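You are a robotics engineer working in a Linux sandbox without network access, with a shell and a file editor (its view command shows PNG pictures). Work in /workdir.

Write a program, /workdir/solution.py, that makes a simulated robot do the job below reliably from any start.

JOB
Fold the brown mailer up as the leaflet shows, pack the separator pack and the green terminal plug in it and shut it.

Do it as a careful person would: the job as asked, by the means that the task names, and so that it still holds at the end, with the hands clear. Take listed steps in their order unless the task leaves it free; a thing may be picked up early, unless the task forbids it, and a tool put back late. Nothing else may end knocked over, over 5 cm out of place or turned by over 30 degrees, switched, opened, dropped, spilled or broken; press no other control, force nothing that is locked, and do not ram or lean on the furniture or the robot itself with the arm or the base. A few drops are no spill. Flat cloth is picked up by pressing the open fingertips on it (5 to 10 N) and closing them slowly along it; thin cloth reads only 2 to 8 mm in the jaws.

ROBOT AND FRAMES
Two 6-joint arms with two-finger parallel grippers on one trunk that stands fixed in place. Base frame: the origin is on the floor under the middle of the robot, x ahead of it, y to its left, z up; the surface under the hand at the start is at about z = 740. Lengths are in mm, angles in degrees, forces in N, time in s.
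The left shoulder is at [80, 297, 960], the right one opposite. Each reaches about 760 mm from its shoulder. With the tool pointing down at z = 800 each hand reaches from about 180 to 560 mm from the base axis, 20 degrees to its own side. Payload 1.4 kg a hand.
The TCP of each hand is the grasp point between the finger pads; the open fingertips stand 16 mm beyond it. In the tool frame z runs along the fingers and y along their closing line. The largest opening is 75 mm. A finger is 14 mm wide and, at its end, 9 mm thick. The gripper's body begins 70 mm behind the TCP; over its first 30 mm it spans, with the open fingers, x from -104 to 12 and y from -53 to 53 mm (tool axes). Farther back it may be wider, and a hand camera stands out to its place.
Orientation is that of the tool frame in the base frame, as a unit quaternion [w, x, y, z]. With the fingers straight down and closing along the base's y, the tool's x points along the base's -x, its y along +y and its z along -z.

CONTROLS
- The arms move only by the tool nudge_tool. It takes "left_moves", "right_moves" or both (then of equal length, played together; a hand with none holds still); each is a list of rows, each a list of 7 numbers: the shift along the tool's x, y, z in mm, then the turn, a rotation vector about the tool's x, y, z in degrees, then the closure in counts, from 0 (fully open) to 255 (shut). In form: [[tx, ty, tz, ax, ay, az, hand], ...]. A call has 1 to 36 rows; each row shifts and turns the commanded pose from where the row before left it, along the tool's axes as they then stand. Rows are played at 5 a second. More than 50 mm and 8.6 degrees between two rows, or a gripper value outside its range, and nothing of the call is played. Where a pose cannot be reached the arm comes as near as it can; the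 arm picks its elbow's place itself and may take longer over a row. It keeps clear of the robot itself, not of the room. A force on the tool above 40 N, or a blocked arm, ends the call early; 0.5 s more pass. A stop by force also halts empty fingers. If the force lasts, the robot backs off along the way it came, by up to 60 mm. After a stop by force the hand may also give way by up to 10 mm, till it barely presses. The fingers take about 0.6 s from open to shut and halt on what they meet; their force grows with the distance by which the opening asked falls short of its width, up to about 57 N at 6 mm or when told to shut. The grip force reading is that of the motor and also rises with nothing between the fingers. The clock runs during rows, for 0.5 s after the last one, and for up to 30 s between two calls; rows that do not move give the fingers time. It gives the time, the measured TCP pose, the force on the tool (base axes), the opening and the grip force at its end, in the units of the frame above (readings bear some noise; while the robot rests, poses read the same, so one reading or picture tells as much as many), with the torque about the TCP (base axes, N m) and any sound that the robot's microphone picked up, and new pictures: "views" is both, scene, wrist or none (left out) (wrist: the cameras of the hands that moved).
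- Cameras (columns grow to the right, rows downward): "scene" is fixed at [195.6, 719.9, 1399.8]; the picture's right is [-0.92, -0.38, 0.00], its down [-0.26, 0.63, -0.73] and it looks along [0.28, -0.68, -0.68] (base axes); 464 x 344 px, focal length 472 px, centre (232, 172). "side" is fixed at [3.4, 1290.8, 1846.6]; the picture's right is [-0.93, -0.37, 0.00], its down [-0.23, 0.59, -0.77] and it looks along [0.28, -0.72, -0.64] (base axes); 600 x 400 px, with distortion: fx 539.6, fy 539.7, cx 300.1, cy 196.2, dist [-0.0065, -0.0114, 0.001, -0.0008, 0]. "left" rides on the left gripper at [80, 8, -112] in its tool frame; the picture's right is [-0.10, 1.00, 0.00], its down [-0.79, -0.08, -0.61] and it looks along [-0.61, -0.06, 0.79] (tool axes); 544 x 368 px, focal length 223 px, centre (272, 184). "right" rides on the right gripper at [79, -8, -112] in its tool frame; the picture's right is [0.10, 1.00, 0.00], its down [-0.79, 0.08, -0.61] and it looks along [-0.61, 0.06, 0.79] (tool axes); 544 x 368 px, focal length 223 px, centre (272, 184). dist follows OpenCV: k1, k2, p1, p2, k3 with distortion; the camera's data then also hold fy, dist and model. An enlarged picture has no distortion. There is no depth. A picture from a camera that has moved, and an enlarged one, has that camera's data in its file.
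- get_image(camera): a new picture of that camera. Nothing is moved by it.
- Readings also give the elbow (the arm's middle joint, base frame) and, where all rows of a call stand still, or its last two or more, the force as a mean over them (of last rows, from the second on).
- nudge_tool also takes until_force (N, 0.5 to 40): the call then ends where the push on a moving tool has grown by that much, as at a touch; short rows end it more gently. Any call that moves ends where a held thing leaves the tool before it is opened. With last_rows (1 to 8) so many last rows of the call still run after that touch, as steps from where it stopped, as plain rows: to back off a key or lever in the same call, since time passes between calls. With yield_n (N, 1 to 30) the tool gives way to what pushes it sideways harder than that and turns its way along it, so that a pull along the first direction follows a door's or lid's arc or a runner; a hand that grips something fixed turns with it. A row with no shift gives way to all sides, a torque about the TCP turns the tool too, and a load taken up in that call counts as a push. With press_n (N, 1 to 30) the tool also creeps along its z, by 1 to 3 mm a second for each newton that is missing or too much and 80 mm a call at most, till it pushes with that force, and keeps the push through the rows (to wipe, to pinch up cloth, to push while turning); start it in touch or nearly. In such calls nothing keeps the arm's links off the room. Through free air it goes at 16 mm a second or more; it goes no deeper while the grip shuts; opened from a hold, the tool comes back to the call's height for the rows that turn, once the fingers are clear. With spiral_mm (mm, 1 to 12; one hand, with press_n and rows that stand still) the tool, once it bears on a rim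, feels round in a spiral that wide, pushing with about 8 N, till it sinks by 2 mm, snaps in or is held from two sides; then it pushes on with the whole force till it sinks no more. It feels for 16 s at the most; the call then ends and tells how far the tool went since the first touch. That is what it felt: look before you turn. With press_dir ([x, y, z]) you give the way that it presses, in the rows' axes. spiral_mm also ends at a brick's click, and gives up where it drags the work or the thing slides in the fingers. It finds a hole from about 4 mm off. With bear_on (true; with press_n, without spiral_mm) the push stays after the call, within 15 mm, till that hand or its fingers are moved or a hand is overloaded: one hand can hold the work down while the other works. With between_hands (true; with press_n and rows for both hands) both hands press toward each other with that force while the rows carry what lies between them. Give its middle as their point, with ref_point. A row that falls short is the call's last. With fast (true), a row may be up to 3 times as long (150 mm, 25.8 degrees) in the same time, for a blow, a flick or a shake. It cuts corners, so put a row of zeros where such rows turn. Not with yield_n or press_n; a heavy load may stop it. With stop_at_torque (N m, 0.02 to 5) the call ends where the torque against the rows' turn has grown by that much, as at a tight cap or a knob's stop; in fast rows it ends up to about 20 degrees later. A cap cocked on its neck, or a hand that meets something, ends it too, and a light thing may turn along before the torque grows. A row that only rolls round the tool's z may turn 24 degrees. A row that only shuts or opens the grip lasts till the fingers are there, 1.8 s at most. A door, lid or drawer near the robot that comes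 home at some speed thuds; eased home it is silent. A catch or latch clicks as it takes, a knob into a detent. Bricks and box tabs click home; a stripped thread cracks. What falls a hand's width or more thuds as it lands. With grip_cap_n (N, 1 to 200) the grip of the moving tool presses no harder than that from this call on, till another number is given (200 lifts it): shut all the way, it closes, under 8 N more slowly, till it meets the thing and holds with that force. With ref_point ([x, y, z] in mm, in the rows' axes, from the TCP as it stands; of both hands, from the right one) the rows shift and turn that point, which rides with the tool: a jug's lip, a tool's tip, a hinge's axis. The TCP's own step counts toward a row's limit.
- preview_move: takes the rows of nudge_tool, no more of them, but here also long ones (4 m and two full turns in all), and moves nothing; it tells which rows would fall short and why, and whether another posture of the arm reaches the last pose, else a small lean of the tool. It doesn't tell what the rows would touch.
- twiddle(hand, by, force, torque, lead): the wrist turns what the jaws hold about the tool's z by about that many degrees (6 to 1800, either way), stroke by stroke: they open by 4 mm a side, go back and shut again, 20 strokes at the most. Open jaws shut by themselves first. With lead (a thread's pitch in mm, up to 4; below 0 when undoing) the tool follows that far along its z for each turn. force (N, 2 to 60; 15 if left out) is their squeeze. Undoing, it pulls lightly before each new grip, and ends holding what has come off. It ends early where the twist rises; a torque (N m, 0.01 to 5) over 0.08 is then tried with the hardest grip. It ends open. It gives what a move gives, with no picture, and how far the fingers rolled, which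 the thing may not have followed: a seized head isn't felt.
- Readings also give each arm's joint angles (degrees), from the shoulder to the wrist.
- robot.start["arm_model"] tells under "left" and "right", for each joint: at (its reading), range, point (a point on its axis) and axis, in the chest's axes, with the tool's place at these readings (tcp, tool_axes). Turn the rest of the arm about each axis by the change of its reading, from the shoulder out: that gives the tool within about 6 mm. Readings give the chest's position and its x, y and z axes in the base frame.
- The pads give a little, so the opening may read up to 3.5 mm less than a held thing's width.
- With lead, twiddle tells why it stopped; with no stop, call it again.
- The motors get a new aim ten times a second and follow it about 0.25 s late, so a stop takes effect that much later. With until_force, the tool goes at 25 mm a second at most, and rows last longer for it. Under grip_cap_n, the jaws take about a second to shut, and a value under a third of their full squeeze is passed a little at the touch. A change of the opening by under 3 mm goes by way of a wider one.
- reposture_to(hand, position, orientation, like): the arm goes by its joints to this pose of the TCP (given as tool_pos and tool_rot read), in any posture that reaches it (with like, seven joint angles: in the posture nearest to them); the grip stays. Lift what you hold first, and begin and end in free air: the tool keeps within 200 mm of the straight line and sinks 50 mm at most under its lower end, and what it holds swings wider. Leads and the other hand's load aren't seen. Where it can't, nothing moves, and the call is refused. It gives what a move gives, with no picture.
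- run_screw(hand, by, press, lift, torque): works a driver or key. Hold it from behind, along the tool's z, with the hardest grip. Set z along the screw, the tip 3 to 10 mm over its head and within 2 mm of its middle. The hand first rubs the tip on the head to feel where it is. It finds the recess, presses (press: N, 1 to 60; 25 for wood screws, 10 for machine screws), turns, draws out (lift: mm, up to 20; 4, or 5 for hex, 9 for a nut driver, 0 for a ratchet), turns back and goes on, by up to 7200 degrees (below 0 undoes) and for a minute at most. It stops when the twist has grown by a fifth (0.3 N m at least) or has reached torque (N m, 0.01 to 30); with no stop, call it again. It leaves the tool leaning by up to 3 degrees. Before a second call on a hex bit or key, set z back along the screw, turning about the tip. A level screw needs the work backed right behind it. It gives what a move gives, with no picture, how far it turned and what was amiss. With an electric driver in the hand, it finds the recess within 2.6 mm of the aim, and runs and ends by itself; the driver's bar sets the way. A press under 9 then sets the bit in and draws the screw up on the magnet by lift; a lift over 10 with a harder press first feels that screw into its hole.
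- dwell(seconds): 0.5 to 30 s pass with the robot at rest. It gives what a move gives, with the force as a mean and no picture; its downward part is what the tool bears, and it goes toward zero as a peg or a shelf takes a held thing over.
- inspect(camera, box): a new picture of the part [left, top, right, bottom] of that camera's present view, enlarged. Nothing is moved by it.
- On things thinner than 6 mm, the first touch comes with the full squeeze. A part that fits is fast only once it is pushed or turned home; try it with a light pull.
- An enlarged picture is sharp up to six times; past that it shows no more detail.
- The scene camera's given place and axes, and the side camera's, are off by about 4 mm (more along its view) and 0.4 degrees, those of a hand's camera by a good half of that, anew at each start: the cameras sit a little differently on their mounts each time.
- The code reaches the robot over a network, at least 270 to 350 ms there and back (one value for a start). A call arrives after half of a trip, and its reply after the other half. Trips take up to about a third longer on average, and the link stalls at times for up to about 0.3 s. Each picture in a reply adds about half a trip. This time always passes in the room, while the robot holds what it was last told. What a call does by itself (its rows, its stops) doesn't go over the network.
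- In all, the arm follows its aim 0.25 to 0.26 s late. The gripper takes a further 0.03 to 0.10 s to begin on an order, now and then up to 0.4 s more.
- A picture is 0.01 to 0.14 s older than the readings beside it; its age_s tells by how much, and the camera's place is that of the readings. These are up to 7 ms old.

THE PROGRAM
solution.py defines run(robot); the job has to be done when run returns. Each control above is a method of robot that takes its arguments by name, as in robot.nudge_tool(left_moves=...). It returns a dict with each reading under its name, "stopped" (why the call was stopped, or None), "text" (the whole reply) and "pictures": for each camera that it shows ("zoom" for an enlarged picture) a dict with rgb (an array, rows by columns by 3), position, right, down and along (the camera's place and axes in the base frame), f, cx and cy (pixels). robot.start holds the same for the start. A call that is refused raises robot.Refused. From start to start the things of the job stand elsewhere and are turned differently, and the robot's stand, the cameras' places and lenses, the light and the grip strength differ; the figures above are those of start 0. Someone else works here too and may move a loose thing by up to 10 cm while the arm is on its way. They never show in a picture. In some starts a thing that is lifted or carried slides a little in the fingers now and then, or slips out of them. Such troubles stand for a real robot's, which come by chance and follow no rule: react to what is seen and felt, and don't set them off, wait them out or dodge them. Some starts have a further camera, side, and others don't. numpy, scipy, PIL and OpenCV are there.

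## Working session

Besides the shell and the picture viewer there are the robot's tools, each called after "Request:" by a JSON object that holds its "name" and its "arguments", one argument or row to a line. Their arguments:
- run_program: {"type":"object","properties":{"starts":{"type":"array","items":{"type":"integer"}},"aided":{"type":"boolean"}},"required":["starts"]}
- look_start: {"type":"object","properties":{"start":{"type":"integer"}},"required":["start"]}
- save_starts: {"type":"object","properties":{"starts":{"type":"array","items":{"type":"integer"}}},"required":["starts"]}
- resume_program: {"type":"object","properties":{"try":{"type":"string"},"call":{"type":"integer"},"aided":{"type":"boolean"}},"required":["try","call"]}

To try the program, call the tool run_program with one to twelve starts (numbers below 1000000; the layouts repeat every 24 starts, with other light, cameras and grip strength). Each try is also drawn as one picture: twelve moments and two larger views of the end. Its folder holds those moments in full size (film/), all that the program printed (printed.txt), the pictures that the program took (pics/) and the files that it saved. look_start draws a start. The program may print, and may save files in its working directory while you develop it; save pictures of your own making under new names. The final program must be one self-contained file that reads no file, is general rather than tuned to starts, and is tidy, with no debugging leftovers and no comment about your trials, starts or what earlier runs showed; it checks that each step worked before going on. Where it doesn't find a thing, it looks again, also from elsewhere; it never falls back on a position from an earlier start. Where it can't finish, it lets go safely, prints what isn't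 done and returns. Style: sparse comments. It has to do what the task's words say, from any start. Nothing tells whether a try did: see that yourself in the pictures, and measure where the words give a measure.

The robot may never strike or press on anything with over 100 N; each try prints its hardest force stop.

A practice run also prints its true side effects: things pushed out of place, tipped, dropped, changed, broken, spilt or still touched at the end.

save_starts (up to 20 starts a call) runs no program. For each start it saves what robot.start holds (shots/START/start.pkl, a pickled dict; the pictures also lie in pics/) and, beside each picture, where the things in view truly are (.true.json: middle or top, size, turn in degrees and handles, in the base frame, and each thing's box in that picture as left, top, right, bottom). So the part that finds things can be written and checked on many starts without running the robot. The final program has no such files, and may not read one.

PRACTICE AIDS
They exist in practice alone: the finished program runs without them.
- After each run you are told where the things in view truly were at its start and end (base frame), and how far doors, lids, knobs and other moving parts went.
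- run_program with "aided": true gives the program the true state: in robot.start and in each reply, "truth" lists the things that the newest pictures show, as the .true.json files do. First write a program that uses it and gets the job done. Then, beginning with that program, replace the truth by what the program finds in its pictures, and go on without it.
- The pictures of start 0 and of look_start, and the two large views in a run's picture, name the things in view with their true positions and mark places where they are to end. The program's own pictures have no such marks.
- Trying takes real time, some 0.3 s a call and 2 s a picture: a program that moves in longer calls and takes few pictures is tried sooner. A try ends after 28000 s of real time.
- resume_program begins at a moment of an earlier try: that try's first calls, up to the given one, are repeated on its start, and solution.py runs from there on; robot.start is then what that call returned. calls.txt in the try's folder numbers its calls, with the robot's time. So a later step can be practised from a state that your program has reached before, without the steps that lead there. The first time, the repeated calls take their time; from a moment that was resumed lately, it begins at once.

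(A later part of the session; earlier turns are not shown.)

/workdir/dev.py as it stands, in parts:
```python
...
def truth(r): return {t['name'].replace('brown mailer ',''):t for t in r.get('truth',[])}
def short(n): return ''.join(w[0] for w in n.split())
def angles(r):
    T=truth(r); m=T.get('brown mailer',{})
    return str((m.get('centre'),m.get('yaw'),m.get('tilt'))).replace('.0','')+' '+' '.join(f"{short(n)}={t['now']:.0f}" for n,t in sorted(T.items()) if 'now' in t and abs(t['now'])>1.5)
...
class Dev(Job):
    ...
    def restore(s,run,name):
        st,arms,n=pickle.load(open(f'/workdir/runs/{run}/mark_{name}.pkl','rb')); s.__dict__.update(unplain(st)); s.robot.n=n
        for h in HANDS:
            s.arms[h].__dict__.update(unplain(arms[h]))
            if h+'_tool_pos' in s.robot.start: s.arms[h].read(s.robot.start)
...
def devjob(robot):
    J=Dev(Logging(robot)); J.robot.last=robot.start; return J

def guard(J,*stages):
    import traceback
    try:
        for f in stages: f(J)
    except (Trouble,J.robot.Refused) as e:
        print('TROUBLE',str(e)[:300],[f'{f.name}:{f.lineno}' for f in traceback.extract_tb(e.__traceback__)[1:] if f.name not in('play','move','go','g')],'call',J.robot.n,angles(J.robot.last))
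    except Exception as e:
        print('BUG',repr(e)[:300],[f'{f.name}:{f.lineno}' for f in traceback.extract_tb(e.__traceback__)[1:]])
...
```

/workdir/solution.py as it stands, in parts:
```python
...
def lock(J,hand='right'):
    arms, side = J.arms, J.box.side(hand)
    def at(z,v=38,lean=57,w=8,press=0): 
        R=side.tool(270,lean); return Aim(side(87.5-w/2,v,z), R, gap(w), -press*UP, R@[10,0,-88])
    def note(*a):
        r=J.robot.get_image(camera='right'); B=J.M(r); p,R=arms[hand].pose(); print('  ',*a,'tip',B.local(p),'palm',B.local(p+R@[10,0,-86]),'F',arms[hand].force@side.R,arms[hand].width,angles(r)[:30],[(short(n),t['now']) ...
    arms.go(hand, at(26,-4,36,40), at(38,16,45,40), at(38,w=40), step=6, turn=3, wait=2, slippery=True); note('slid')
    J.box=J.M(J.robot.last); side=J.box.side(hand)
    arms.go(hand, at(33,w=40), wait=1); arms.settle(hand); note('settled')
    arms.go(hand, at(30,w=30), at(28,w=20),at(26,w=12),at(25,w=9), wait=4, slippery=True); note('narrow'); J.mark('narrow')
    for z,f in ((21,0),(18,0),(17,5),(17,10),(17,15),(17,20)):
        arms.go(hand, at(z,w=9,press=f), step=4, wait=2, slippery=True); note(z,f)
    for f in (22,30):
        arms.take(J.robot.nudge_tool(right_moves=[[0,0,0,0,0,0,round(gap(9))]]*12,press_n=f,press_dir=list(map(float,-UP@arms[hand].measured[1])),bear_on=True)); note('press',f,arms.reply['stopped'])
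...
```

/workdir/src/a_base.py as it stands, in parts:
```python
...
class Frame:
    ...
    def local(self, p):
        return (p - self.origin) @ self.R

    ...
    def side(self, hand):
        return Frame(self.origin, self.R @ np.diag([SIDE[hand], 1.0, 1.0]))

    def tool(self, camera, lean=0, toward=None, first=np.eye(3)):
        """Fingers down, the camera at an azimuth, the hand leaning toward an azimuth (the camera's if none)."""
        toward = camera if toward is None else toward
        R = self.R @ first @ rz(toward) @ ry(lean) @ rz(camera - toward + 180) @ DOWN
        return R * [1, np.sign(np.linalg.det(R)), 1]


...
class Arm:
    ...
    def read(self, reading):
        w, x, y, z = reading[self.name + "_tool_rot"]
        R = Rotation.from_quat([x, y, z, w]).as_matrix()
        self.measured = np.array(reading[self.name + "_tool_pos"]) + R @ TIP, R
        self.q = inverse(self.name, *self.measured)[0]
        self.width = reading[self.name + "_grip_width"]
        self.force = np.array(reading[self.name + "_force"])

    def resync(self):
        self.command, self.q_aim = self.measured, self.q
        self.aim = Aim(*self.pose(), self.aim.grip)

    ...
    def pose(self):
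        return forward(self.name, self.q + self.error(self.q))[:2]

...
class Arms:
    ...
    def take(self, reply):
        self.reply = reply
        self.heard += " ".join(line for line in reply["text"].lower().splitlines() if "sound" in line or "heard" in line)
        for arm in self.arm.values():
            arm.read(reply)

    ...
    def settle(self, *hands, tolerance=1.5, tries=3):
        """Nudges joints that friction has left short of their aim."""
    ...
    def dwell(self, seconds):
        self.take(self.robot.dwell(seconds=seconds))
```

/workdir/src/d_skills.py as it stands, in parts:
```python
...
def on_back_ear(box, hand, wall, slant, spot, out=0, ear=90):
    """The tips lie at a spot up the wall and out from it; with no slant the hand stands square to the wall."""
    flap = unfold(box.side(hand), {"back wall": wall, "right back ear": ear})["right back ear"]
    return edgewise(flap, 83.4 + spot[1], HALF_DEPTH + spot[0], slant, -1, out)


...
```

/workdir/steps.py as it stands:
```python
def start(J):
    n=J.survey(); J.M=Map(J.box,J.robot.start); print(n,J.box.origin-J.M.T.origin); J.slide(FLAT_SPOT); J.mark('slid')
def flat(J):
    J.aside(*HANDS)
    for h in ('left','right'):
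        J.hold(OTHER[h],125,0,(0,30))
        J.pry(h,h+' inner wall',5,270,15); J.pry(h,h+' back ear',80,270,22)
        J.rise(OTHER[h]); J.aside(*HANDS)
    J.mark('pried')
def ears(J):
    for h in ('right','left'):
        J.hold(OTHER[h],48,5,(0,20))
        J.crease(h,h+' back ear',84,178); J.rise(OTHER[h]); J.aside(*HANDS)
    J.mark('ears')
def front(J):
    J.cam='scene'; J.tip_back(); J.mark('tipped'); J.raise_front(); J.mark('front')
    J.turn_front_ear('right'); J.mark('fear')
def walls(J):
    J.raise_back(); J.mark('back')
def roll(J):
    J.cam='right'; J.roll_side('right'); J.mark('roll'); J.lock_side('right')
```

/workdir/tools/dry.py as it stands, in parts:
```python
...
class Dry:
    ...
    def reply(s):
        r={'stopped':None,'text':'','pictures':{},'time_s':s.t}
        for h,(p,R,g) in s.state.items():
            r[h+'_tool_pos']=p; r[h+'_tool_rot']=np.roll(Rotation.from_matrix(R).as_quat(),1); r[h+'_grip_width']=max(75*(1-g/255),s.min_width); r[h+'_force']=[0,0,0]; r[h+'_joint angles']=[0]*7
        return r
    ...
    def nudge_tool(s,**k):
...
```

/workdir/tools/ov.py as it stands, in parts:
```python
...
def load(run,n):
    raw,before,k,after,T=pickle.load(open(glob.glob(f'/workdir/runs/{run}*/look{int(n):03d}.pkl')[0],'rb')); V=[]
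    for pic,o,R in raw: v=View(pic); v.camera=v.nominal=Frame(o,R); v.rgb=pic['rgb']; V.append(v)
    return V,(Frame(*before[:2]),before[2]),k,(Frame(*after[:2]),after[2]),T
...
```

Request:
{"name": "resume_program", "arguments": {
  "try": "053_start22",
  "call": 492,
  "aided": true
}}

```text
start 22: the program ran to its end; ended at 708 s after 33 calls; force stops 0; side effects: spares box left back ear is still touched; spares box right side is still touched; spares box right roll is still touched; spares box right inner is still touched; picture: runs/057_start22/film.png
truly, at the start (base frame, mm): brown mailer middle [365.0, -53.0, 741.0], turned -98.0 degrees; separator pack middle [488.0, 231.0, 749.0], turned 111.0 degrees; brown mailer inside top [369.0, -54.0, 742.0], turned -98.0 degrees; green terminal plug middle [605.0, -225.0, 749.0], turned -74.0 degrees; brown mailer left front ear middle [298.0, 64.0, 741.0], turned to -0.0 degrees (shut 90.0, open 0.0); brown mailer left wall top middle [385.0, 94.0, 741.0], turned to 0.0 degrees (shut 90.0, open 0.0); brown mailer left outer wall middle [381.0, 62.0, 741.0], turned to -0.0 degrees (shut 90.0, open 0.0); brown mailer left inner wall middle [389.0, 125.0, 741.0], turned to 0.0 degrees (shut 90.0, open 0.0); brown mailer front wall middle [283.0, -42.0, 741.0], turned to 0.0 degrees (shut 90.0, open 0.0); brown mailer left back ear middle [461.0, 42.0, 741.0], turned to 0.0 degrees (shut 90.0, open 0.0); brown mailer back wall middle [448.0, -64.0, 741.0], turned to -0.0 degrees (shut 90.0, open 0.0); brown mailer left lid wing middle [544.0, 23.0, 741.0], turned to 0.0 degrees (shut 90.0, open 0.0); brown mailer right front ear middle [269.0, -148.0, 741.0], turned to -0.0 degrees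 (shut 90.0, open 0.0); brown mailer right outer wall middle [349.0, -168.0, 741.0], turned to -0.0 degrees (shut 90.0, open 0.0); brown mailer lid middle [529.0, -76.0, 741.0], turned to -0.0 degrees (shut 90.0, open 0.0); brown mailer right inner wall middle [340.0, -231.0, 741.0], turned to 0.0 degrees (shut 90.0, open 0.0)
truly, at the end (base frame, mm): brown mailer middle [436.0, 13.0, 741.0], turned -88.0 degrees; separator pack middle [491.0, 232.0, 749.0], turned 114.0 degrees; green terminal plug middle [605.0, -226.0, 749.0], turned -73.0 degrees; brown mailer left back ear middle [463.0, 98.0, 769.0], turned to 88.4 degrees (shut 90.0, open 0.0); brown mailer right outer wall middle [439.0, -73.0, 771.0], turned to 89.7 degrees (shut 90.0, open 0.0); brown mailer right inner wall middle [439.0, -67.0, 773.0], turned to 103.5 degrees (shut 90.0, open 0.0); brown mailer right wall top middle [439.0, -71.0, 802.0], turned to 74.2 degrees (shut 90.0, open 0.0); brown mailer left outer wall middle [432.0, 129.0, 741.0], turned to 1.1 degrees (shut 90.0, open 0.0); brown mailer right front ear middle [407.0, -72.0, 770.0], turned to 89.8 degrees (shut 90.0, open 0.0); brown mailer left wall top middle [431.0, 161.0, 742.0], turned to 0.6 degrees (shut 90.0, open 0.0); brown mailer left front ear middle [378.0, 118.0, 769.0], turned to -1.1 degrees (shut 90.0, open 0.0); brown mailer left lid wing middle [485.0, 114.0, 854.0], turned to -0.2 degrees (shut 90.0, open 0.0); brown mailer back wall middle [489.0, 14.0, 771.0], turned to 91.4 degrees (shut 90.0, open 0.0); brown mailer right lid wing middle [492.0, -85.0, 854.0], turned to -1.2 degrees (shut 90.0, open 0.0); brown mailer left inner wall middle [430.0, 190.0, 754.0], turned to 21.3 degrees (shut 90.0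, open 0.0); brown mailer front wall middle [381.0, 11.0, 770.0], turned to 87.5 degrees (shut 90.0, open 0.0)
truly, parts that move: brown mailer left front ear turns from 90 (shut) to 0 (open) degrees: -0 at the start, -1.1 to -0 on the way, -1.1 at the end; brown mailer left wall top turns from 90 (shut) to 0 (open) degrees: 0 at the start, 0 to 0.6 on the way, 0.6 at the end; brown mailer left outer wall turns from 90 (shut) to 0 (open) degrees: -0 at the start, -0 to 1.2 on the way, 1.1 at the end; brown mailer left inner wall turns from 90 (shut) to 0 (open) degrees: 0 at the start, 0 to 21.3 on the way, 21.3 at the end; brown mailer front wall turns from 90 (shut) to 0 (open) degrees: 0 at the start, 0 to 87.5 on the way, 87.5 at the end; brown mailer left back ear turns from 90 (shut) to 0 (open) degrees: 0 at the start, 0 to 88.5 on the way, 88.4 at the end; brown mailer back wall turns from 90 (shut) to 0 (open) degrees: -0 at the start, -0 to 91.6 on the way, 91.4 at the end; brown mailer left lid wing turns from 90 (shut) to 0 (open) degrees: 0 at the start, -0.3 to 0 on the way, -0.2 at the end
   slid tip [69.6 31.3 35.9] palm [ 66.7 -45.7  75.4] F [-0.   0.1  2.3] 39.9 ([435, 11, 741], -88, 0) bw=92 [('riw', 120.4), ('rwt', 17.8)]
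   settled tip [68.2 37.6 33.6] palm [ 68. -40.  72.] F [ 0.6 -1.   2.4] 39.9 ([435, 11, 741], -88, 0) bw=92 [('riw', 121.7), ('rwt', 17.4)]
   narrow tip [83.5 39.3 28.5] palm [ 83.9 -38.7  66.1] F [-1.   0.3  3.7] 9.0 ([436, 13, 741], -88, 0) bw=92 [('riw', 126.9), ('rwt', 48.6)]
MARK narrow call 503 t 686.6
   21 0 tip [83.6 39.4 26.6] palm [ 83.9 -38.6  64.2] F [-0.3 -1.8  3.6] 9.0 ([436, 13, 741], -88, 0) bw=92 [('riw', 127.2), ('rwt', 48.4)]
   18 0 tip [83.5 40.1 23.9] palm [ 83.9 -38.1  61.1] F [-1.3 -2.1  3.9] 9.1 ([436, 13, 741], -88, 0) bw=92 [('riw', 127.2), ('rwt', 48.7)]
   17 5 tip [82.5 38.7 22.1] palm [ 83.  -39.3  59.7] F [-0.4  0.3  5. ] 8.9 ([436, 13, 741], -88, 0) bw=92 [('riw', 126.9), ('rwt', 49.2)]
   17 10 tip [82.5 37.6 19.8] palm [ 83.1 -40.1  57.9] F [-1.4  0.7  8.8] 8.9 ([436, 13, 741], -88, 0) bw=92 [('riw', 126.4), ('rwt', 49.9)]
   17 15 tip [82.3 36.6 17.3] palm [ 83.2 -40.9  55.9] F [-1.4 -0.3 12.8] 8.9 ([436, 13, 741], -88, 0) bw=92 [('riw', 125.2), ('rwt', 51.3)]
   17 20 tip [81.7 34.4 14.1] palm [ 82.5 -42.6  53.6] F [-0.9  0.7 17.9] 8.9 ([436, 13, 741], -88, 0) bw=92 [('riw', 121.4), ('rwt', 55.6)]
   press 22 None tip [81.8 34.9 12.3] palm [ 82.5 -42.5  51.1] F [ 0.7 -3.1 25.2] 8.9 ([436, 13, 741], -88, 0) bw=91 [('riw', 103.6), ('rwt', 74.2)]
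   press 30 None tip [82.7 35.2  8.8] palm [ 83.2 -43.2  45.5] F [  4.6 -10.9  36.8] 8.5 ([436, 13, 741], -88, 0) bw=91 [('riw', 103.5), ('rwt', 74.2)]
```

```bash
cd /workdir; python3 - <<'E'
s=open('solution.py').read()
a=s.index("    for z,f in"); b=s.index("def run")
s=s[:a]+'''    arms.go(hand, at(18,w=9), at(17,w=9,press=20), step=4, wait=2, slippery=True); note(20)
    def press(f,g,n,**k):
        arms.take(J.robot.nudge_tool(right_moves=[[0,0,0,0,0,0,round(g)]]*n,press_n=f,press_dir=list(map(float,-UP@arms[hand].measured[1])),bear_on=True,**k)); note('press',f,g,arms.reply['stopped'])
    press(22,gap(9),8); press(22,SHUT,8,grip_cap_n=10); press(26,SHUT,8,grip_cap_n=10); press(26,SHUT,8,grip_cap_n=30)
    print(arms.reply['text'][-400:])
    for a in arms.arm.values(): a.resync()
    arms[hand].aim=arms[hand].aim._replace(grip=SHUT)
    arms.go(hand, at(34,w=24), wait=3, slippery=True, grip_cap_n=200); note('open')
'''+s[b:]
open('solution.py','w').write(s)
E
```

```text
(no output)
```

Request:
{"name": "resume_program", "arguments": {
  "try": "053_start22",
  "call": 492,
  "aided": true
}}

```text
start 22: the program ran to its end; ended at 704 s after 25 calls; force stops 0; side effects: spares box left back ear is still touched; spares box right roll is still touched; spares box right inner is still touched; picture: runs/058_start22/film.png
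truly, at the start (base frame, mm): brown mailer middle [365.0, -53.0, 741.0], turned -98.0 degrees; separator pack middle [488.0, 231.0, 749.0], turned 111.0 degrees; brown mailer inside top [369.0, -54.0, 742.0], turned -98.0 degrees; green terminal plug middle [605.0, -225.0, 749.0], turned -74.0 degrees; brown mailer left front ear middle [298.0, 64.0, 741.0], turned to -0.0 degrees (shut 90.0, open 0.0); brown mailer left wall top middle [385.0, 94.0, 741.0], turned to 0.0 degrees (shut 90.0, open 0.0); brown mailer left outer wall middle [381.0, 62.0, 741.0], turned to -0.0 degrees (shut 90.0, open 0.0); brown mailer left inner wall middle [389.0, 125.0, 741.0], turned to 0.0 degrees (shut 90.0, open 0.0); brown mailer front wall middle [283.0, -42.0, 741.0], turned to 0.0 degrees (shut 90.0, open 0.0); brown mailer left back ear middle [461.0, 42.0, 741.0], turned to 0.0 degrees (shut 90.0, open 0.0); brown mailer back wall middle [448.0, -64.0, 741.0], turned to -0.0 degrees (shut 90.0, open 0.0); brown mailer left lid wing middle [544.0, 23.0, 741.0], turned to 0.0 degrees (shut 90.0, open 0.0); brown mailer right front ear middle [269.0, -148.0, 741.0], turned to -0.0 degrees (shut 90.0, open 0.0); brown mailer right outer wall middle [349.0, -168.0, 741.0], turned to -0.0 degrees (shut 90.0, open 0.0); brown mailer lid middle [529.0, -76.0, 741.0], turned to -0.0 degrees (shut 90.0, open 0.0); brown mailer right inner wall middle [340.0, -231.0, 741.0], turned to 0.0 degrees (shut 90.0, open 0.0)
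truly, at the end (base frame, mm): brown mailer middle [437.0, 13.0, 741.0], turned -88.0 degrees; separator pack middle [491.0, 232.0, 749.0], turned 114.0 degrees; green terminal plug middle [605.0, -226.0, 749.0], turned -73.0 degrees; brown mailer left back ear middle [463.0, 98.0, 769.0], turned to 88.3 degrees (shut 90.0, open 0.0); brown mailer right outer wall middle [440.0, -73.0, 771.0], turned to 89.7 degrees (shut 90.0, open 0.0); brown mailer right inner wall middle [439.0, -68.0, 773.0], turned to 104.8 degrees (shut 90.0, open 0.0); brown mailer right wall top middle [439.0, -70.0, 802.0], turned to 74.4 degrees (shut 90.0, open 0.0); brown mailer left outer wall middle [433.0, 129.0, 742.0], turned to 1.0 degrees (shut 90.0, open 0.0); brown mailer right front ear middle [408.0, -71.0, 770.0], turned to 89.5 degrees (shut 90.0, open 0.0); brown mailer left wall top middle [431.0, 161.0, 742.0], turned to 0.6 degrees (shut 90.0, open 0.0); brown mailer left front ear middle [378.0, 118.0, 769.0], turned to -1.1 degrees (shut 90.0, open 0.0); brown mailer left lid wing middle [485.0, 115.0, 855.0], turned to -0.2 degrees (shut 90.0, open 0.0); brown mailer back wall middle [489.0, 15.0, 771.0], turned to 91.4 degrees (shut 90.0, open 0.0); brown mailer left inner wall middle [430.0, 191.0, 754.0], turned to 21.3 degrees (shut 90.0, open 0.0); brown mailer right lid wing middle [493.0, -85.0, 855.0], turned to -1.3 degrees (shut 90.0, open 0.0); brown mailer front wall middle [382.0, 11.0, 771.0], turned to 87.5 degrees (shut 90.0, open 0.0)
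truly, parts that move: brown mailer left front ear turns from 90 (shut) to 0 (open) degrees: -0 at the start, -1.1 to -0 on the way, -1.1 at the end; brown mailer left wall top turns from 90 (shut) to 0 (open) degrees: 0 at the start, 0 to 0.6 on the way, 0.6 at the end; brown mailer left outer wall turns from 90 (shut) to 0 (open) degrees: -0 at the start, -0 to 1.2 on the way, 1 at the end; brown mailer left inner wall turns from 90 (shut) to 0 (open) degrees: 0 at the start, 0 to 21.3 on the way, 21.3 at the end; brown mailer front wall turns from 90 (shut) to 0 (open) degrees: 0 at the start, 0 to 87.5 on the way, 87.5 at the end; brown mailer left back ear turns from 90 (shut) to 0 (open) degrees: 0 at the start, 0 to 88.5 on the way, 88.3 at the end; brown mailer back wall turns from 90 (shut) to 0 (open) degrees: -0 at the start, -0 to 91.6 on the way, 91.4 at the end; brown mailer left lid wing turns from 90 (shut) to 0 (open) degrees: 0 at the start, -0.3 to 0 on the way, -0.2 at the end
   slid tip [69.6 31.6 35.8] palm [ 66.7 -45.4  75.4] F [-0.2  0.4  2.2] 39.9 ([435, 11, 741], -88, 0) bw=92 [('riw', 120.2), ('rwt', 18.0)]
   settled tip [67.9 37.4 33.1] palm [ 68.  -40.1  71.7] F [ 0.2 -0.4  2.6] 39.9 ([435, 11, 741], -88, 0) bw=92 [('riw', 121.8), ('rwt', 17.6)]
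   narrow tip [83.5 39.  29.6] palm [ 83.3 -38.9  67.2] F [-0.1 -0.7  4.9] 8.0 ([436, 13, 741], -88, 0) bw=92 [('riw', 127.5), ('rwt', 48.8)]
MARK narrow call 503 t 686.2
   20 tip [82.4 33.7 14.1] palm [ 83.1 -43.4  53.4] F [-2.3  0.4 15.9] 7.5 ([436, 13, 741], -88, 0) bw=92 [('riw', 124.9), ('rwt', 53.0)]
   press 22 224.4 None tip [81.7 34.8 12.7] palm [ 82.4 -42.9  50.9] F [ 1.  -2.6 24.3] 7.7 ([436, 13, 741], -88, 0) bw=91 [('riw', 114.1), ('rwt', 64.2)]
   press 22 255 None tip [82.1 35.1 12.8] palm [ 82.3 -42.7  50.9] F [-0.9 -2.  23.5] 6.0 ([436, 13, 741], -88, 0) bw=91 [('riw', 110.9), ('rwt', 69.3)]
   press 26 255 None tip [83.1 34.4  8.8] palm [ 83.3 -43.4  46.9] F [ 1.1 -5.  28.9] 6.2 ([436, 13, 741], -88, 0) bw=91 [('riw', 107.2), ('rwt', 73.1)]
   press 26 255 None tip [83.4 34.   8.1] palm [ 83.5 -43.8  46.1] F [ 0.8 -3.9 29. ] 6.1 ([436, 13, 741], -88, 0) bw=91 [('riw', 106.6), ('rwt', 73.6)]
.99, 29.33]
right_still pressing with: 26
right_wrist_torque: [-0.19, 2.56, -0.05]
right_grip_width: 6.1
right_grip_force: 27.7
right_joint angles: [40.3, 40.5, 0.0, 129.0, -44.4, 120.9, 21.0]
right_elbow: [207.4, -177.2, 1159.3]
right joints allow a turn about the tool's z of: [100.0, -140.0]
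chest position: [-0.6, 0.0, 960.0]
chest axes: [[1.0, 0.0, 0.0007], [0.0, 1.0, 0.0], [-0.0007, 0.0, 1.0]]
   open tip [82.8 31.9 10.4] palm [ 81.4 -43.4  53. ] F [ 0.5  0.2 14.5] 23.9 ([437, 13, 741], -88, 0) bw=91 [('riw', 104.8), ('rwt', 74.3)]
```

```bash
cd /workdir; grep -l SOUND runs/*/printed.txt | head; grep -h SOUND runs/*/printed.txt | head -5; python3 - <<'E'
import json
j=json.load(open('/workdir/shots/22/pics/000_right.true.json')) if 0 else None
import glob
f=sorted(glob.glob('/workdir/shots/22/pics/*.true.json'))[0]; j=json.load(open(f))
for t in (j if isinstance(j,list) else j['things']):
    if 'inner' in t['name'] or 'top' in t['name']: print(t)
E
python3 - <<'E'
s=open('/workdir/solution.py').read()
a=s.index("    press(22,gap(9),8)"); b=s.index("def run")
s=s[:a]+'''    press(26,gap(8),8); press(26,SHUT,6,grip_cap_n=20); press(26,gap(8),5); press(30,gap(7),8); press(30,SHUT,6,grip_cap_n=200)
    print([k for k in arms.reply if not k.startswith(('left','right'))])
    def rel(dz,w,n=2):
        d=dz/n*UP@arms[hand].measured[1]
        arms.take(J.robot.nudge_tool(right_moves=[[0,0,0,0,0,0,round(gap(w))]]*3+[[*map(float,d),0,0,0,round(gap(w))]]*n+[[0,0,0,0,0,0,round(gap(w))]]*2)); note('up',dz,arms.reply['stopped'])
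    rel(0,30); rel(20,30); rel(20,30); rel(20,40); rel(60,40,4)
'''+s[b:]
open('/workdir/solution.py','w').write(s)
E
```

```text
{'name': 'brown mailer left wall top', 'centre': [385.0, 94.0, 741.0], 'moves': 'turns', 'axis': [0.99, -0.14, 0.0], 'pivot': [385.0, 91.0, 741.0], 'now': 0.0, 'shut_open': [90.0, 0.0], 'box': [283, 99, 288, 162]}
{'name': 'brown mailer left inner wall', 'centre': [389.0, 125.0, 741.0], 'handles': [[392.0, 147.0, 741.0]], 'moves': 'turns', 'axis': [0.99, -0.14, 0.0], 'pivot': [385.0, 96.0, 741.0], 'now': 0.0, 'shut_open': [90.0, 0.0], 'box': [286, 99, 330, 162]}
{'name': 'brown mailer right inner wall', 'centre': [340.0, -231.0, 741.0], 'handles': [[337.0, -253.0, 741.0]], 'moves': 'turns', 'axis': [-0.99, 0.14, 0.0], 'pivot': [344.0, -202.0, 741.0], 'now': 0.0, 'shut_open': [90.0, 0.0], 'box': [38, 98, 108, 161]}
```

Request:
{"name": "resume_program", "arguments": {
  "try": "053_start22",
  "call": 492,
  "aided": true
}}

```text
start 22: the program ran to its end; ended at 718 s after 34 calls; force stops 0; side effects: spares box left back ear is still touched; spares box right inner is still touched; picture: runs/059_start22/film.png
truly, at the start (base frame, mm): brown mailer middle [365.0, -53.0, 741.0], turned -98.0 degrees; separator pack middle [488.0, 231.0, 749.0], turned 111.0 degrees; brown mailer inside top [369.0, -54.0, 742.0], turned -98.0 degrees; green terminal plug middle [605.0, -225.0, 749.0], turned -74.0 degrees; brown mailer left front ear middle [298.0, 64.0, 741.0], turned to -0.0 degrees (shut 90.0, open 0.0); brown mailer left wall top middle [385.0, 94.0, 741.0], turned to 0.0 degrees (shut 90.0, open 0.0); brown mailer left outer wall middle [381.0, 62.0, 741.0], turned to -0.0 degrees (shut 90.0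, open 0.0); brown mailer left inner wall middle [389.0, 125.0, 741.0], turned to 0.0 degrees (shut 90.0, open 0.0); brown mailer front wall middle [283.0, -42.0, 741.0], turned to 0.0 degrees (shut 90.0, open 0.0); brown mailer left back ear middle [461.0, 42.0, 741.0], turned to 0.0 degrees (shut 90.0, open 0.0); brown mailer back wall middle [448.0, -64.0, 741.0], turned to -0.0 degrees (shut 90.0, open 0.0); brown mailer left lid wing middle [544.0, 23.0, 741.0], turned to 0.0 degrees (shut 90.0, open 0.0); brown mailer right front ear middle [269.0, -148.0, 741.0], turned to -0.0 degrees (shut 90.0, open 0.0); brown mailer right outer wall middle [349.0, -168.0, 741.0], turned to -0.0 degrees (shut 90.0, open 0.0); brown mailer lid middle [529.0, -76.0, 741.0], turned to -0.0 degrees (shut 90.0, open 0.0); brown mailer right inner wall middle [340.0, -231.0, 741.0], turned to 0.0 degrees (shut 90.0, open 0.0)
truly, at the end (base frame, mm): brown mailer middle [431.0, 7.0, 743.0], turned -92.0 degrees; separator pack middle [493.0, 232.0, 749.0], turned 116.0 degrees; green terminal plug middle [605.0, -226.0, 749.0], turned -73.0 degrees; brown mailer left back ear middle [462.0, 90.0, 769.0], turned to 90.3 degrees (shut 90.0, open 0.0); brown mailer right outer wall middle [428.0, -79.0, 774.0], turned to 90.0 degrees (shut 90.0, open 0.0); brown mailer right inner wall middle [428.0, -74.0, 777.0], turned to 114.6 degrees (shut 90.0, open 0.0); brown mailer right front ear middle [394.0, -75.0, 776.0], turned to 90.0 degrees (shut 90.0, open 0.0); brown mailer right wall top middle [428.0, -76.0, 805.0], turned to 65.3 degrees (shut 90.0, open 0.0); brown mailer left outer wall middle [434.0, 123.0, 741.0], turned to 1.7 degrees (shut 90.0, open 0.0); brown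 mailer left wall top middle [435.0, 155.0, 742.0], turned to 0.6 degrees (shut 90.0, open 0.0); brown mailer left front ear middle [376.0, 116.0, 769.0], turned to -1.1 degrees (shut 90.0, open 0.0); brown mailer left lid wing middle [485.0, 107.0, 854.0], turned to -0.2 degrees (shut 90.0, open 0.0); brown mailer back wall middle [483.0, 6.0, 773.0], turned to 91.4 degrees (shut 90.0, open 0.0); brown mailer left inner wall middle [435.0, 184.0, 753.0], turned to 21.3 degrees (shut 90.0, open 0.0); brown mailer right lid wing middle [480.0, -93.0, 858.0], turned to -1.2 degrees (shut 90.0, open 0.0); brown mailer front wall middle [373.0, 9.0, 772.0], turned to 81.9 degrees (shut 90.0, open 0.0)
truly, parts that move: brown mailer left front ear turns from 90 (shut) to 0 (open) degrees: -0 at the start, -1.1 to -0 on the way, -1.1 at the end; brown mailer left wall top turns from 90 (shut) to 0 (open) degrees: 0 at the start, 0 to 0.6 on the way, 0.6 at the end; brown mailer left outer wall turns from 90 (shut) to 0 (open) degrees: -0 at the start, -0 to 1.7 on the way, 1.7 at the end; brown mailer left inner wall turns from 90 (shut) to 0 (open) degrees: 0 at the start, 0 to 21.3 on the way, 21.3 at the end; brown mailer front wall turns from 90 (shut) to 0 (open) degrees: 0 at the start, 0 to 87.5 on the way, 81.9 at the end; brown mailer left back ear turns from 90 (shut) to 0 (open) degrees: 0 at the start, 0 to 90.3 on the way, 90.3 at the end; brown mailer back wall turns from 90 (shut) to 0 (open) degrees: -0 at the start, -0 to 91.6 on the way, 91.4 at the end; brown mailer left lid wing turns from 90 (shut) to 0 (open) degrees: 0 at the start, -0.3 to 0 on the way, -0.2 at the end
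   slid tip [69.6 31.3 35.9] palm [ 66.7 -45.7  75.4] F [-0.   0.1  2.3] 39.9 ([435, 11, 741], -88, 0) bw=92 [('riw', 120.4), ('rwt', 17.8)]
   settled tip [67.8 37.3 32.8] palm [ 68.  -40.3  71.4] F [ 0.1 -0.2  2.1] 39.9 ([435, 11, 741], -88, 0) bw=92 [('riw', 121.9), ('rwt', 17.7)]
   narrow tip [83.2 39.  28.1] palm [ 82.9 -38.9  66.1] F [-1.2  0.7  3.4] 9.1 ([436, 12, 741], -88, 0) bw=92 [('riw', 127.0), ('rwt', 48.4)]
MARK narrow call 503 t 686.1
   20 tip [81.7 33.9 14.5] palm [ 81.9 -43.2  54. ] F [-1.3  0.3 16.6] 9.1 ([436, 12, 741], -88, 0) bw=92 [('riw', 125.3), ('rwt', 50.9)]
   press 26 227.79999999999998 None tip [82.3 34.1  9.5] palm [ 82.8 -43.7  47.5] F [ 1.3 -5.6 28. ] 8.1 ([436, 12, 741], -88, 0) bw=91 [('riw', 104.2), ('rwt', 73.9)]
   press 26 255 None tip [83.3 34.4  9.2] palm [ 83.3 -43.5  47. ] F [ 1.8 -4.9 29.2] 6.2 ([436, 12, 741], -88, 0) bw=91 [('riw', 106.8), ('rwt', 73.4)]
   press 26 227.79999999999998 None tip [82.7 35.2  9.8] palm [ 83.  -43.3  46.4] F [ 4.2 -7.4 30.4] 9.9 ([436, 12, 741], -88, 0) bw=91 [('riw', 104.2), ('rwt', 75.0)]
   press 30 231.2 None tip [82.4 35.3  9.5] palm [ 82.9 -43.3  45.8] F [ 3.7 -8.  37.2] 8.9 ([436, 12, 741], -88, 0) bw=91 [('riw', 104.1), ('rwt', 75.0)]
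   press 30 255 None tip [82.9 35.5  9.5] palm [ 83.1 -43.   45.9] F [ 3.  -7.9 35.2] 5.5 ([436, 12, 741], -88, 0) bw=91 [('riw', 105.1), ('rwt', 75.2)]
['stopped', 'text', 'time_s', 'chest position', 'chest axes', 'truth', 'pictures']
   up 0 None tip [82.8 35.6  9.6] palm [ 83.  -42.9  45.9] F [ 3.7 -7.3 36.4] 29.9 ([436, 12, 741], -88, 0) bw=91 [('riw', 104.2), ('rwt', 75.0)]
   up 20 None tip [82.3 36.8 14.4] palm [ 82.5 -41.4  51.3] F [ 0.4 -2.5 23. ] 29.9 ([436, 12, 741], -88, 0) bw=91 [('riw', 104.2), ('rwt', 75.0)]
   up 20 None tip [84.  33.4 13. ] palm [ 83.4 -43.   53.7] F [-3.3  6.4  8.8] 29.9 ([437, 12, 741], -88, 0) bw=91 [('riw', 104.6), ('rwt', 74.6)]
   up 20 None tip [94.6 17.9  8.6] palm [ 92.  -54.8  55.7] F [-1.7  1.4  6.6] 39.9 ([436, 12, 741], -88, 0) bw=91 [('riw', 105.0), ('rwt', 72.4)]
   up 60 None tip [100.4   2.3  25.2] palm [100.5 -62.6  82.5] F [-2.6  1.1 -3.9] 40.0 ([431, 7, 743], -92, 1) bw=91  [('riw', 114.6), ('rwt', 65.4)]
```

```bash
cd /workdir; python3 - <<'E'
s=open('/workdir/solution.py').read()
a=s.index("    def press("); b=s.index("def run")
s=s[:a]+'''    row=lambda w:[0,0,0,0,0,0,round(gap(w))]
    arms.take(J.robot.nudge_tool(right_moves=[row(8)]*8+[row(0)]*4+[row(8)]*3,press_n=26,press_dir=list(map(float,-UP@arms[hand].measured[1])),grip_cap_n=20)); note('press')
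    print([l for l in arms.reply['text'].splitlines() if not l.startswith(('left_','chest','right_t','right_j','right_e','truth'))][:9])
    arms.go(hand, at(22,w=8), step=6, wait=2, slippery=True); note('unloaded')
    def wide(z,w,v=38): return Aim(side(83,v,z),side.tool(270,57),gap(w))
    arms.go(hand, wide(30,8), wide(30,40), wait=3, slippery=True, grip_cap_n=200); note('open')
    arms.go(hand, wide(55,40), wait=3, slippery=True); note('up')
    arms.go(hand, wide(100,40,20), wait=3, slippery=True); note('up'); arms.dwell(3); note('')
'''+s[b:]
open('/workdir/solution.py','w').write(s)
E
```

```text
(no output)
```

Request:
{"name": "resume_program", "arguments": {
  "try": "053_start22",
  "call": 492,
  "aided": true
}}

```text
start 22: the program ran to its end; ended at 710 s after 30 calls; force stops 0; side effects: spares box left back ear is still touched; picture: runs/060_start22/film.png
truly, at the start (base frame, mm): brown mailer middle [365.0, -53.0, 741.0], turned -98.0 degrees; separator pack middle [488.0, 231.0, 749.0], turned 111.0 degrees; brown mailer inside top [369.0, -54.0, 742.0], turned -98.0 degrees; green terminal plug middle [605.0, -225.0, 749.0], turned -74.0 degrees; brown mailer left front ear middle [298.0, 64.0, 741.0], turned to -0.0 degrees (shut 90.0, open 0.0); brown mailer left wall top middle [385.0, 94.0, 741.0], turned to 0.0 degrees (shut 90.0, open 0.0); brown mailer left outer wall middle [381.0, 62.0, 741.0], turned to -0.0 degrees (shut 90.0, open 0.0); brown mailer left inner wall middle [389.0, 125.0, 741.0], turned to 0.0 degrees (shut 90.0, open 0.0); brown mailer front wall middle [283.0, -42.0, 741.0], turned to 0.0 degrees (shut 90.0, open 0.0); brown mailer left back ear middle [461.0, 42.0, 741.0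], turned to 0.0 degrees (shut 90.0, open 0.0); brown mailer back wall middle [448.0, -64.0, 741.0], turned to -0.0 degrees (shut 90.0, open 0.0); brown mailer left lid wing middle [544.0, 23.0, 741.0], turned to 0.0 degrees (shut 90.0, open 0.0); brown mailer right front ear middle [269.0, -148.0, 741.0], turned to -0.0 degrees (shut 90.0, open 0.0); brown mailer right outer wall middle [349.0, -168.0, 741.0], turned to -0.0 degrees (shut 90.0, open 0.0); brown mailer lid middle [529.0, -76.0, 741.0], turned to -0.0 degrees (shut 90.0, open 0.0); brown mailer right inner wall middle [340.0, -231.0, 741.0], turned to 0.0 degrees (shut 90.0, open 0.0)
truly, at the end (base frame, mm): brown mailer middle [437.0, 12.0, 741.0], turned -88.0 degrees; separator pack middle [491.0, 232.0, 749.0], turned 114.0 degrees; green terminal plug middle [605.0, -226.0, 749.0], turned -73.0 degrees; brown mailer left back ear middle [463.0, 97.0, 769.0], turned to 88.2 degrees (shut 90.0, open 0.0); brown mailer right wall top middle [439.0, -73.0, 803.0], turned to 53.3 degrees (shut 90.0, open 0.0); brown mailer left outer wall middle [433.0, 128.0, 741.0], turned to 0.9 degrees (shut 90.0, open 0.0); brown mailer right inner wall middle [439.0, -57.0, 778.0], turned to 98.3 degrees (shut 90.0, open 0.0); brown mailer right lid wing middle [492.0, -86.0, 855.0], turned to -1.3 degrees (shut 90.0, open 0.0); brown mailer right outer wall middle [439.0, -74.0, 771.0], turned to 88.7 degrees (shut 90.0, open 0.0); brown mailer right front ear middle [408.0, -72.0, 770.0], turned to 89.5 degrees (shut 90.0, open 0.0); brown mailer left wall top middle [432.0, 160.0, 742.0], turned to 0.6 degrees (shut 90.0, open 0.0); brown mailer left front ear middle [378.0, 117.0, 769.0], turned to -1.1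 degrees (shut 90.0, open 0.0); brown mailer left lid wing middle [485.0, 114.0, 855.0], turned to -0.2 degrees (shut 90.0, open 0.0); brown mailer back wall middle [489.0, 14.0, 771.0], turned to 91.5 degrees (shut 90.0, open 0.0); brown mailer left inner wall middle [431.0, 190.0, 753.0], turned to 21.3 degrees (shut 90.0, open 0.0); brown mailer lid middle [488.0, 14.0, 853.0], turned to -1.4 degrees (shut 90.0, open 0.0)
truly, parts that move: brown mailer left front ear turns from 90 (shut) to 0 (open) degrees: -0 at the start, -1.1 to -0 on the way, -1.1 at the end; brown mailer left wall top turns from 90 (shut) to 0 (open) degrees: 0 at the start, 0 to 0.6 on the way, 0.6 at the end; brown mailer left outer wall turns from 90 (shut) to 0 (open) degrees: -0 at the start, -0 to 1.2 on the way, 0.9 at the end; brown mailer left inner wall turns from 90 (shut) to 0 (open) degrees: 0 at the start, 0 to 21.3 on the way, 21.3 at the end; brown mailer front wall turns from 90 (shut) to 0 (open) degrees: 0 at the start, 0 to 87.5 on the way, 87.5 at the end; brown mailer left back ear turns from 90 (shut) to 0 (open) degrees: 0 at the start, 0 to 88.5 on the way, 88.2 at the end; brown mailer back wall turns from 90 (shut) to 0 (open) degrees: -0 at the start, -0 to 91.6 on the way, 91.5 at the end; brown mailer left lid wing turns from 90 (shut) to 0 (open) degrees: 0 at the start, -0.3 to 0 on the way, -0.2 at the end
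   slid tip [69.6 31.3 35.9] palm [ 66.7 -45.7  75.4] F [-0.   0.1  2.3] 39.9 ([435, 11, 741], -88, 0) bw=92 [('riw', 120.4), ('rwt', 17.8)]
   settled tip [68.1 37.6 33.6] palm [ 67.9 -40.   72. ] F [ 0.6 -1.   2.5] 39.9 ([435, 11, 741], -88, 0) bw=92 [('riw', 121.7), ('rwt', 17.4)]
   narrow tip [83.6 38.7 28.2] palm [ 83.2 -39.2  66.2] F [-0.6 -0.1  3.5] 8.7 ([436, 12, 741], -88, 0) bw=92 [('riw', 126.6), ('rwt', 49.2)]
MARK narrow call 503 t 686.2
   20 tip [82.  33.3 14. ] palm [ 82.2 -43.6  53.7] F [-2.4  1.  16.8] 8.7 ([436, 12, 741], -88, 0) bw=92 [('riw', 125.0), ('rwt', 51.8)]
   press tip [82.7 34.1  9. ] palm [ 83.1 -43.9  46.5] F [ 2.1 -7.5 28.5] 13.8 ([436, 12, 741], -88, 0) bw=91 [('riw', 104.4), ('rwt', 74.7)]
['time_s: 694.7', 'right_force: [-7.5, -2.2, 28.5]', 'right_mean force: [-5.29, -1.87, 28.04]', 'right_wrist_torque: [-0.03, 1.92, 0.22]', 'right_grip_width: 13.8', 'right_grip_force: 0.1', "right joints allow a turn about the tool's z of: [100.0, -140.0]"]
   unloaded tip [83.9 40.9 23.1] palm [ 83.7 -38.4  57.9] F [-0.5 -3.3  7. ] 9.0 ([436, 12, 741], -88, 0) bw=91 [('riw', 104.9), ('rwt', 74.2)]
   open tip [83.6 40.9 24.8] palm [ 83.7 -38.2  59.8] F [-1.9  2.5 -1.2] 39.9 ([436, 12, 741], -88, 0) bw=91 [('riw', 105.9), ('rwt', 73.2)]
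   up tip [87.7 34.5 38.9] palm [ 87.1 -43.4  76.5] F [-1.3  2.1 -3. ] 39.9 ([436, 12, 741], -88, 0) bw=92 [('riw', 106.8), ('rwt', 59.4)]
   up tip [84.7 14.4 84.9] palm [ 84.6 -63.3 122.9] F [-1.3  2.9 -1.7] 39.9 ([436, 12, 741], -88, 0) bw=92 [('rwt', 55.4), ('riw', 102.6)]
    tip [84.9 13.1 84.8] palm [ 84.7 -64.6 122.9] F [-1.1  1.9 -1.2] 39.9 ([437, 12, 741], -88, 0) bw=92 [('rwt', 53.4), ('riw', 98.6)]
```

```bash
cd /workdir; python3 - <<'E'
s=open('/workdir/solution.py').read()
s=s.replace("    arms.go(hand, at(18,w=9)","""    for w in (88,82):
        arms.go('left', on_back_ear(WORK_SPOT,'left',w,48,(22,24),ear=88)._replace(force=-4*UP), wait=2); note('ease',w)
    arms.go(hand, at(18,w=9)""")
s=s.replace("angles(r)[:30],[(short(n),t['now']) for n,t in truth(r).items() if n in('right wall top','right inner wall')]","angles(r)[:23],[(short(n),t['now']) for n,t in sorted(truth(r).items()) if n in('right wall top','right inner wall','back wall','front wall','right outer wall')]")
s=s.replace("    print([l for l in arms.reply","    print(arms.heard,[l for l in arms.reply")
open('/workdir/solution.py','w').write(s)
E
```

```text
(no output)
```

Request:
{"name": "resume_program", "arguments": {
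  "try": "053_start22",
  "call": 492,
  "aided": true
}}

```text
start 22: the program ran to its end; ended at 720 s after 37 calls; force stops 0; side effects: spares box left back ear is still touched; picture: runs/061_start22/film.png
truly, at the start (base frame, mm): brown mailer middle [365.0, -53.0, 741.0], turned -98.0 degrees; separator pack middle [488.0, 231.0, 749.0], turned 111.0 degrees; brown mailer inside top [369.0, -54.0, 742.0], turned -98.0 degrees; green terminal plug middle [605.0, -225.0, 749.0], turned -74.0 degrees; brown mailer left front ear middle [298.0, 64.0, 741.0], turned to -0.0 degrees (shut 90.0, open 0.0); brown mailer left wall top middle [385.0, 94.0, 741.0], turned to 0.0 degrees (shut 90.0, open 0.0); brown mailer left outer wall middle [381.0, 62.0, 741.0], turned to -0.0 degrees (shut 90.0, open 0.0); brown mailer left inner wall middle [389.0, 125.0, 741.0], turned to 0.0 degrees (shut 90.0, open 0.0); brown mailer front wall middle [283.0, -42.0, 741.0], turned to 0.0 degrees (shut 90.0, open 0.0); brown mailer left back ear middle [461.0, 42.0, 741.0], turned to 0.0 degrees (shut 90.0, open 0.0); brown mailer back wall middle [448.0, -64.0, 741.0], turned to -0.0 degrees (shut 90.0, open 0.0); brown mailer left lid wing middle [544.0, 23.0, 741.0], turned to 0.0 degrees (shut 90.0, open 0.0); brown mailer right front ear middle [269.0, -148.0, 741.0], turned to -0.0 degrees (shut 90.0, open 0.0); brown mailer right outer wall middle [349.0, -168.0, 741.0], turned to -0.0 degrees (shut 90.0, open 0.0); brown mailer lid middle [529.0, -76.0, 741.0], turned to -0.0 degrees (shut 90.0, open 0.0); brown mailer right inner wall middle [340.0, -231.0, 741.0], turned to 0.0 degrees (shut 90.0, open 0.0)
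truly, at the end (base frame, mm): brown mailer middle [441.0, 9.0, 741.0], turned -89.0 degrees; separator pack middle [496.0, 233.0, 749.0], turned 119.0 degrees; green terminal plug middle [605.0, -226.0, 749.0], turned -73.0 degrees; brown mailer left back ear middle [474.0, 94.0, 772.0], turned to 88.8 degrees (shut 90.0, open 0.0); brown mailer right inner wall middle [442.0, -86.0, 802.0], turned to 73.0 degrees (shut 90.0, open 0.0); brown mailer right wall top middle [443.0, -114.0, 791.0], turned to 37.6 degrees (shut 90.0, open 0.0); brown mailer left outer wall middle [439.0, 125.0, 741.0], turned to 0.6 degrees (shut 90.0, open 0.0); brown mailer right back ear middle [476.0, -75.0, 772.0], turned to 86.9 degrees (shut 90.0, open 0.0); brown mailer right front ear middle [411.0, -75.0, 770.0], turned to 90.1 degrees (shut 90.0, open 0.0); brown mailer right outer wall middle [442.0, -95.0, 765.0], turned to 51.7 degrees (shut 90.0, open 0.0); brown mailer right lid wing middle [514.0, -90.0, 853.0], turned to -1.2 degrees (shut 90.0, open 0.0); brown mailer left wall top middle [438.0, 157.0, 742.0], turned to 0.5 degrees (shut 90.0, open 0.0); brown mailer left front ear middle [384.0, 115.0, 769.0], turned to -1.1 degrees (shut 90.0, open 0.0); brown mailer left lid wing middle [510.0, 110.0, 853.0], turned to -0.2 degrees (shut 90.0, open 0.0); brown mailer back wall middle [498.0, 10.0, 771.0], turned to 81.8 degrees (shut 90.0, open 0.0); brown mailer left inner wall middle [438.0, 187.0, 753.0], turned to 21.3 degrees (shut 90.0, open 0.0)
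truly, parts that move: brown mailer left front ear turns from 90 (shut) to 0 (open) degrees: -0 at the start, -1.1 to -0 on the way, -1.1 at the end; brown mailer left wall top turns from 90 (shut) to 0 (open) degrees: 0 at the start, 0 to 0.6 on the way, 0.5 at the end; brown mailer left outer wall turns from 90 (shut) to 0 (open) degrees: -0 at the start, -0 to 1.5 on the way, 0.6 at the end; brown mailer left inner wall turns from 90 (shut) to 0 (open) degrees: 0 at the start, 0 to 21.3 on the way, 21.3 at the end; brown mailer front wall turns from 90 (shut) to 0 (open) degrees: 0 at the start, 0 to 87.5 on the way, 87.4 at the end; brown mailer left back ear turns from 90 (shut) to 0 (open) degrees: 0 at the start, 0 to 90.1 on the way, 88.8 at the end; brown mailer back wall turns from 90 (shut) to 0 (open) degrees: -0 at the start, -0 to 91.6 on the way, 81.8 at the end; brown mailer left lid wing turns from 90 (shut) to 0 (open) degrees: 0 at the start, -0.3 to 0 on the way, -0.2 at the end
   slid tip [69.5 31.8 35.4] palm [ 66.8 -45.2  74.8] F [-0.1  0.3  2.3] 39.9 ([435, 11, 741], -88, 0 [('bw', 91.6), ('fw', 87.5), ('riw', 120.3), ('row', 89.1), ('rwt', 17.8)]
   settled tip [68.3 36.1 33. ] palm [ 68.2 -41.4  71.6] F [ 3.4 -3.2  1.5] 40.3 ([436, 11, 741], -88, 0 [('bw', 91.6), ('fw', 87.5), ('riw', 122.3), ('row', 89.2), ('rwt', 17.5)]
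   narrow tip [83.6 39.  28.9] palm [ 83.5 -38.9  66.7] F [-0.6 -2.1  4.1] 8.2 ([436, 13, 741], -88, 0 [('bw', 91.5), ('fw', 87.5), ('riw', 127.4), ('row', 90.4), ('rwt', 48.6)]
MARK narrow call 504 t 687.3
   ease 88 tip [83.4 39.4 29.3] palm [ 84.7 -38.5  66.9] F [ 0.1 -0.7  3.8] 8.2 ([438, 13, 745], -89, 4 [('bw', 90.9), ('fw', 87.5), ('riw', 126.9), ('row', 90.4), ('rwt', 49.4)]
   ease 82 tip [82.6 40.  29.6] palm [ 84.9 -38.1  67. ] F [-0.4 -0.1  3.2] 8.3 ([440, 11, 745], -90, 4 [('bw', 85.6), ('fw', 87.5), ('riw', 126.1), ('row', 90.4), ('rwt', 50.3)]
   20 tip [82.7 32.4 13.9] palm [ 84.2 -44.7  53.3] F [-1.8  2.5 15.4] 8.3 ([440, 11, 741], -89, 0 [('bw', 81.7), ('fw', 87.5), ('riw', 117.1), ('row', 90.0), ('rwt', 60.8)]
   press tip [83.2 33.4  9.9] palm [ 84.  -45.   46.7] F [ 2.3 -7.5 30.5] 8.3 ([440, 11, 741], -89, 0 [('bw', 81.9), ('fw', 87.5), ('riw', 104.4), ('row', 90.0), ('rwt', 73.8)]
 ['time_s: 703.9', 'right_force: [-7.5, -2.4, 30.5]', 'right_mean force: [-6.51, -1.69, 29.94]', 'right_wrist_torque: [-0.02, 2.0, 0.09]', 'right_grip_width: 8.3', 'right_grip_force: 0.7', "right joints allow a turn about the tool's z of: [100.0, -140.0]"]
   unloaded tip [82.1 40.1 24.1] palm [ 83.2 -39.5  58.2] F [0.6 0.6 5.3] 8.4 ([441, 9, 741], -89, 0) [('bw', 81.9), ('fw', 87.5), ('riw', 107.1), ('row', 90.2), ('rwt', 70.5)]
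   open tip [80.8 39.7 25.9] palm [ 82.1 -39.8  60.2] F [-1.8  2.3 -0.6] 39.8 ([441, 9, 741], -89, 0) [('bw', 81.8), ('fw', 87.4), ('riw', 91.8), ('row', 90.4), ('rwt', 66.7)]
   up tip [81.8 35.4 42.2] palm [ 83.8 -42.9  79. ] F [-3.   1.8 -2.4] 39.8 ([441, 9, 741], -89, 0) [('bw', 81.8), ('fw', 87.4), ('riw', 98.0), ('row', 88.4), ('rwt', 50.1)]
   up tip [83.1 12.4 83.6] palm [ 84.9 -65.2 122. ] F [-1.1  2.6 -3. ] 39.8 ([441, 9, 741], -89, 0) [('bw', 81.8), ('riw', 73.0), ('row', 51.7), ('rwt', 37.6)]
    tip [83.2 12.  83.4] palm [ 85.  -65.5 121.8] F [-0.9  3.  -2.1] 39.8 ([441, 9, 741], -89, 0) [('bw', 81.8), ('riw', 73.0), ('row', 51.7), ('rwt', 37.6)]
```

```bash
cd /workdir; cat > solution.py <<'E'
exec(open('/workdir/dev.py').read())
def lock(J,hand='right'):
    arms, side = J.arms, J.box.side(hand)
    def at(z,v=41,lean=57,w=8,press=0,t=0): 
        R=side.tool(270,lean,first=ry(t)); return Aim(side(87.5-w/2-(61-z)*sin(t),v,z), R, gap(w), -press*UP, R@[10,0,-88])
    def note(*a):
        r=J.robot.get_image(camera='right'); B=J.M(r); p,R=arms[hand].pose(); print('  ',*a,'tip',B.local(p),'roll %.1f'%np.degrees(R[2,1]),'F',arms[hand].force@side.R,arms[hand].width,angles(r)[:23],*[f"{short(n)}={t['now']}" for n,t in sorted(truth(r).items()) if n in('right wall top','right inner wall','back wall','front wall','right outer wall')])
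    arms.go(hand, at(26,-4,36,40), at(38,16,45,40), at(38,w=40), step=6, turn=3, wait=2, slippery=True)
    arms.go('left', on_back_ear(WORK_SPOT,'left',87,48,(22,24),ear=88)._replace(force=-8*UP), wait=2); note('ease')
    J.box=J.M(J.robot.last); side=J.box.side(hand)
    arms.go(hand, at(33,w=40), wait=1); arms.settle(hand)
    arms.go(hand, at(30,w=30,t=-4), at(28,w=20,t=-9),at(25,w=13,t=-9), wait=4, slippery=True); note('narrow')
    arms.go(hand, at(18,w=13,t=-9), at(17,w=13,t=-9,press=20), step=4, wait=2, slippery=True); note(20)
    row=lambda w:[0,0,0,0,0,0,round(gap(w))]
    for w,cap in ((13,20),(0,8),(0,20)):
        arms.take(J.robot.nudge_tool(right_moves=[row(w)]*8,press_n=28,press_dir=list(map(float,-UP@arms[hand].measured[1])),grip_cap_n=cap)); note('press',arms.reply['stopped'])
    J.robot.inspect(camera='scene',box=[200,170,330,280])
def run(robot):
    J=devjob(robot); J.restore('053_start22','roll'); J.cam='right'
    guard(J,lock)
E
```

```text
(no output)
```

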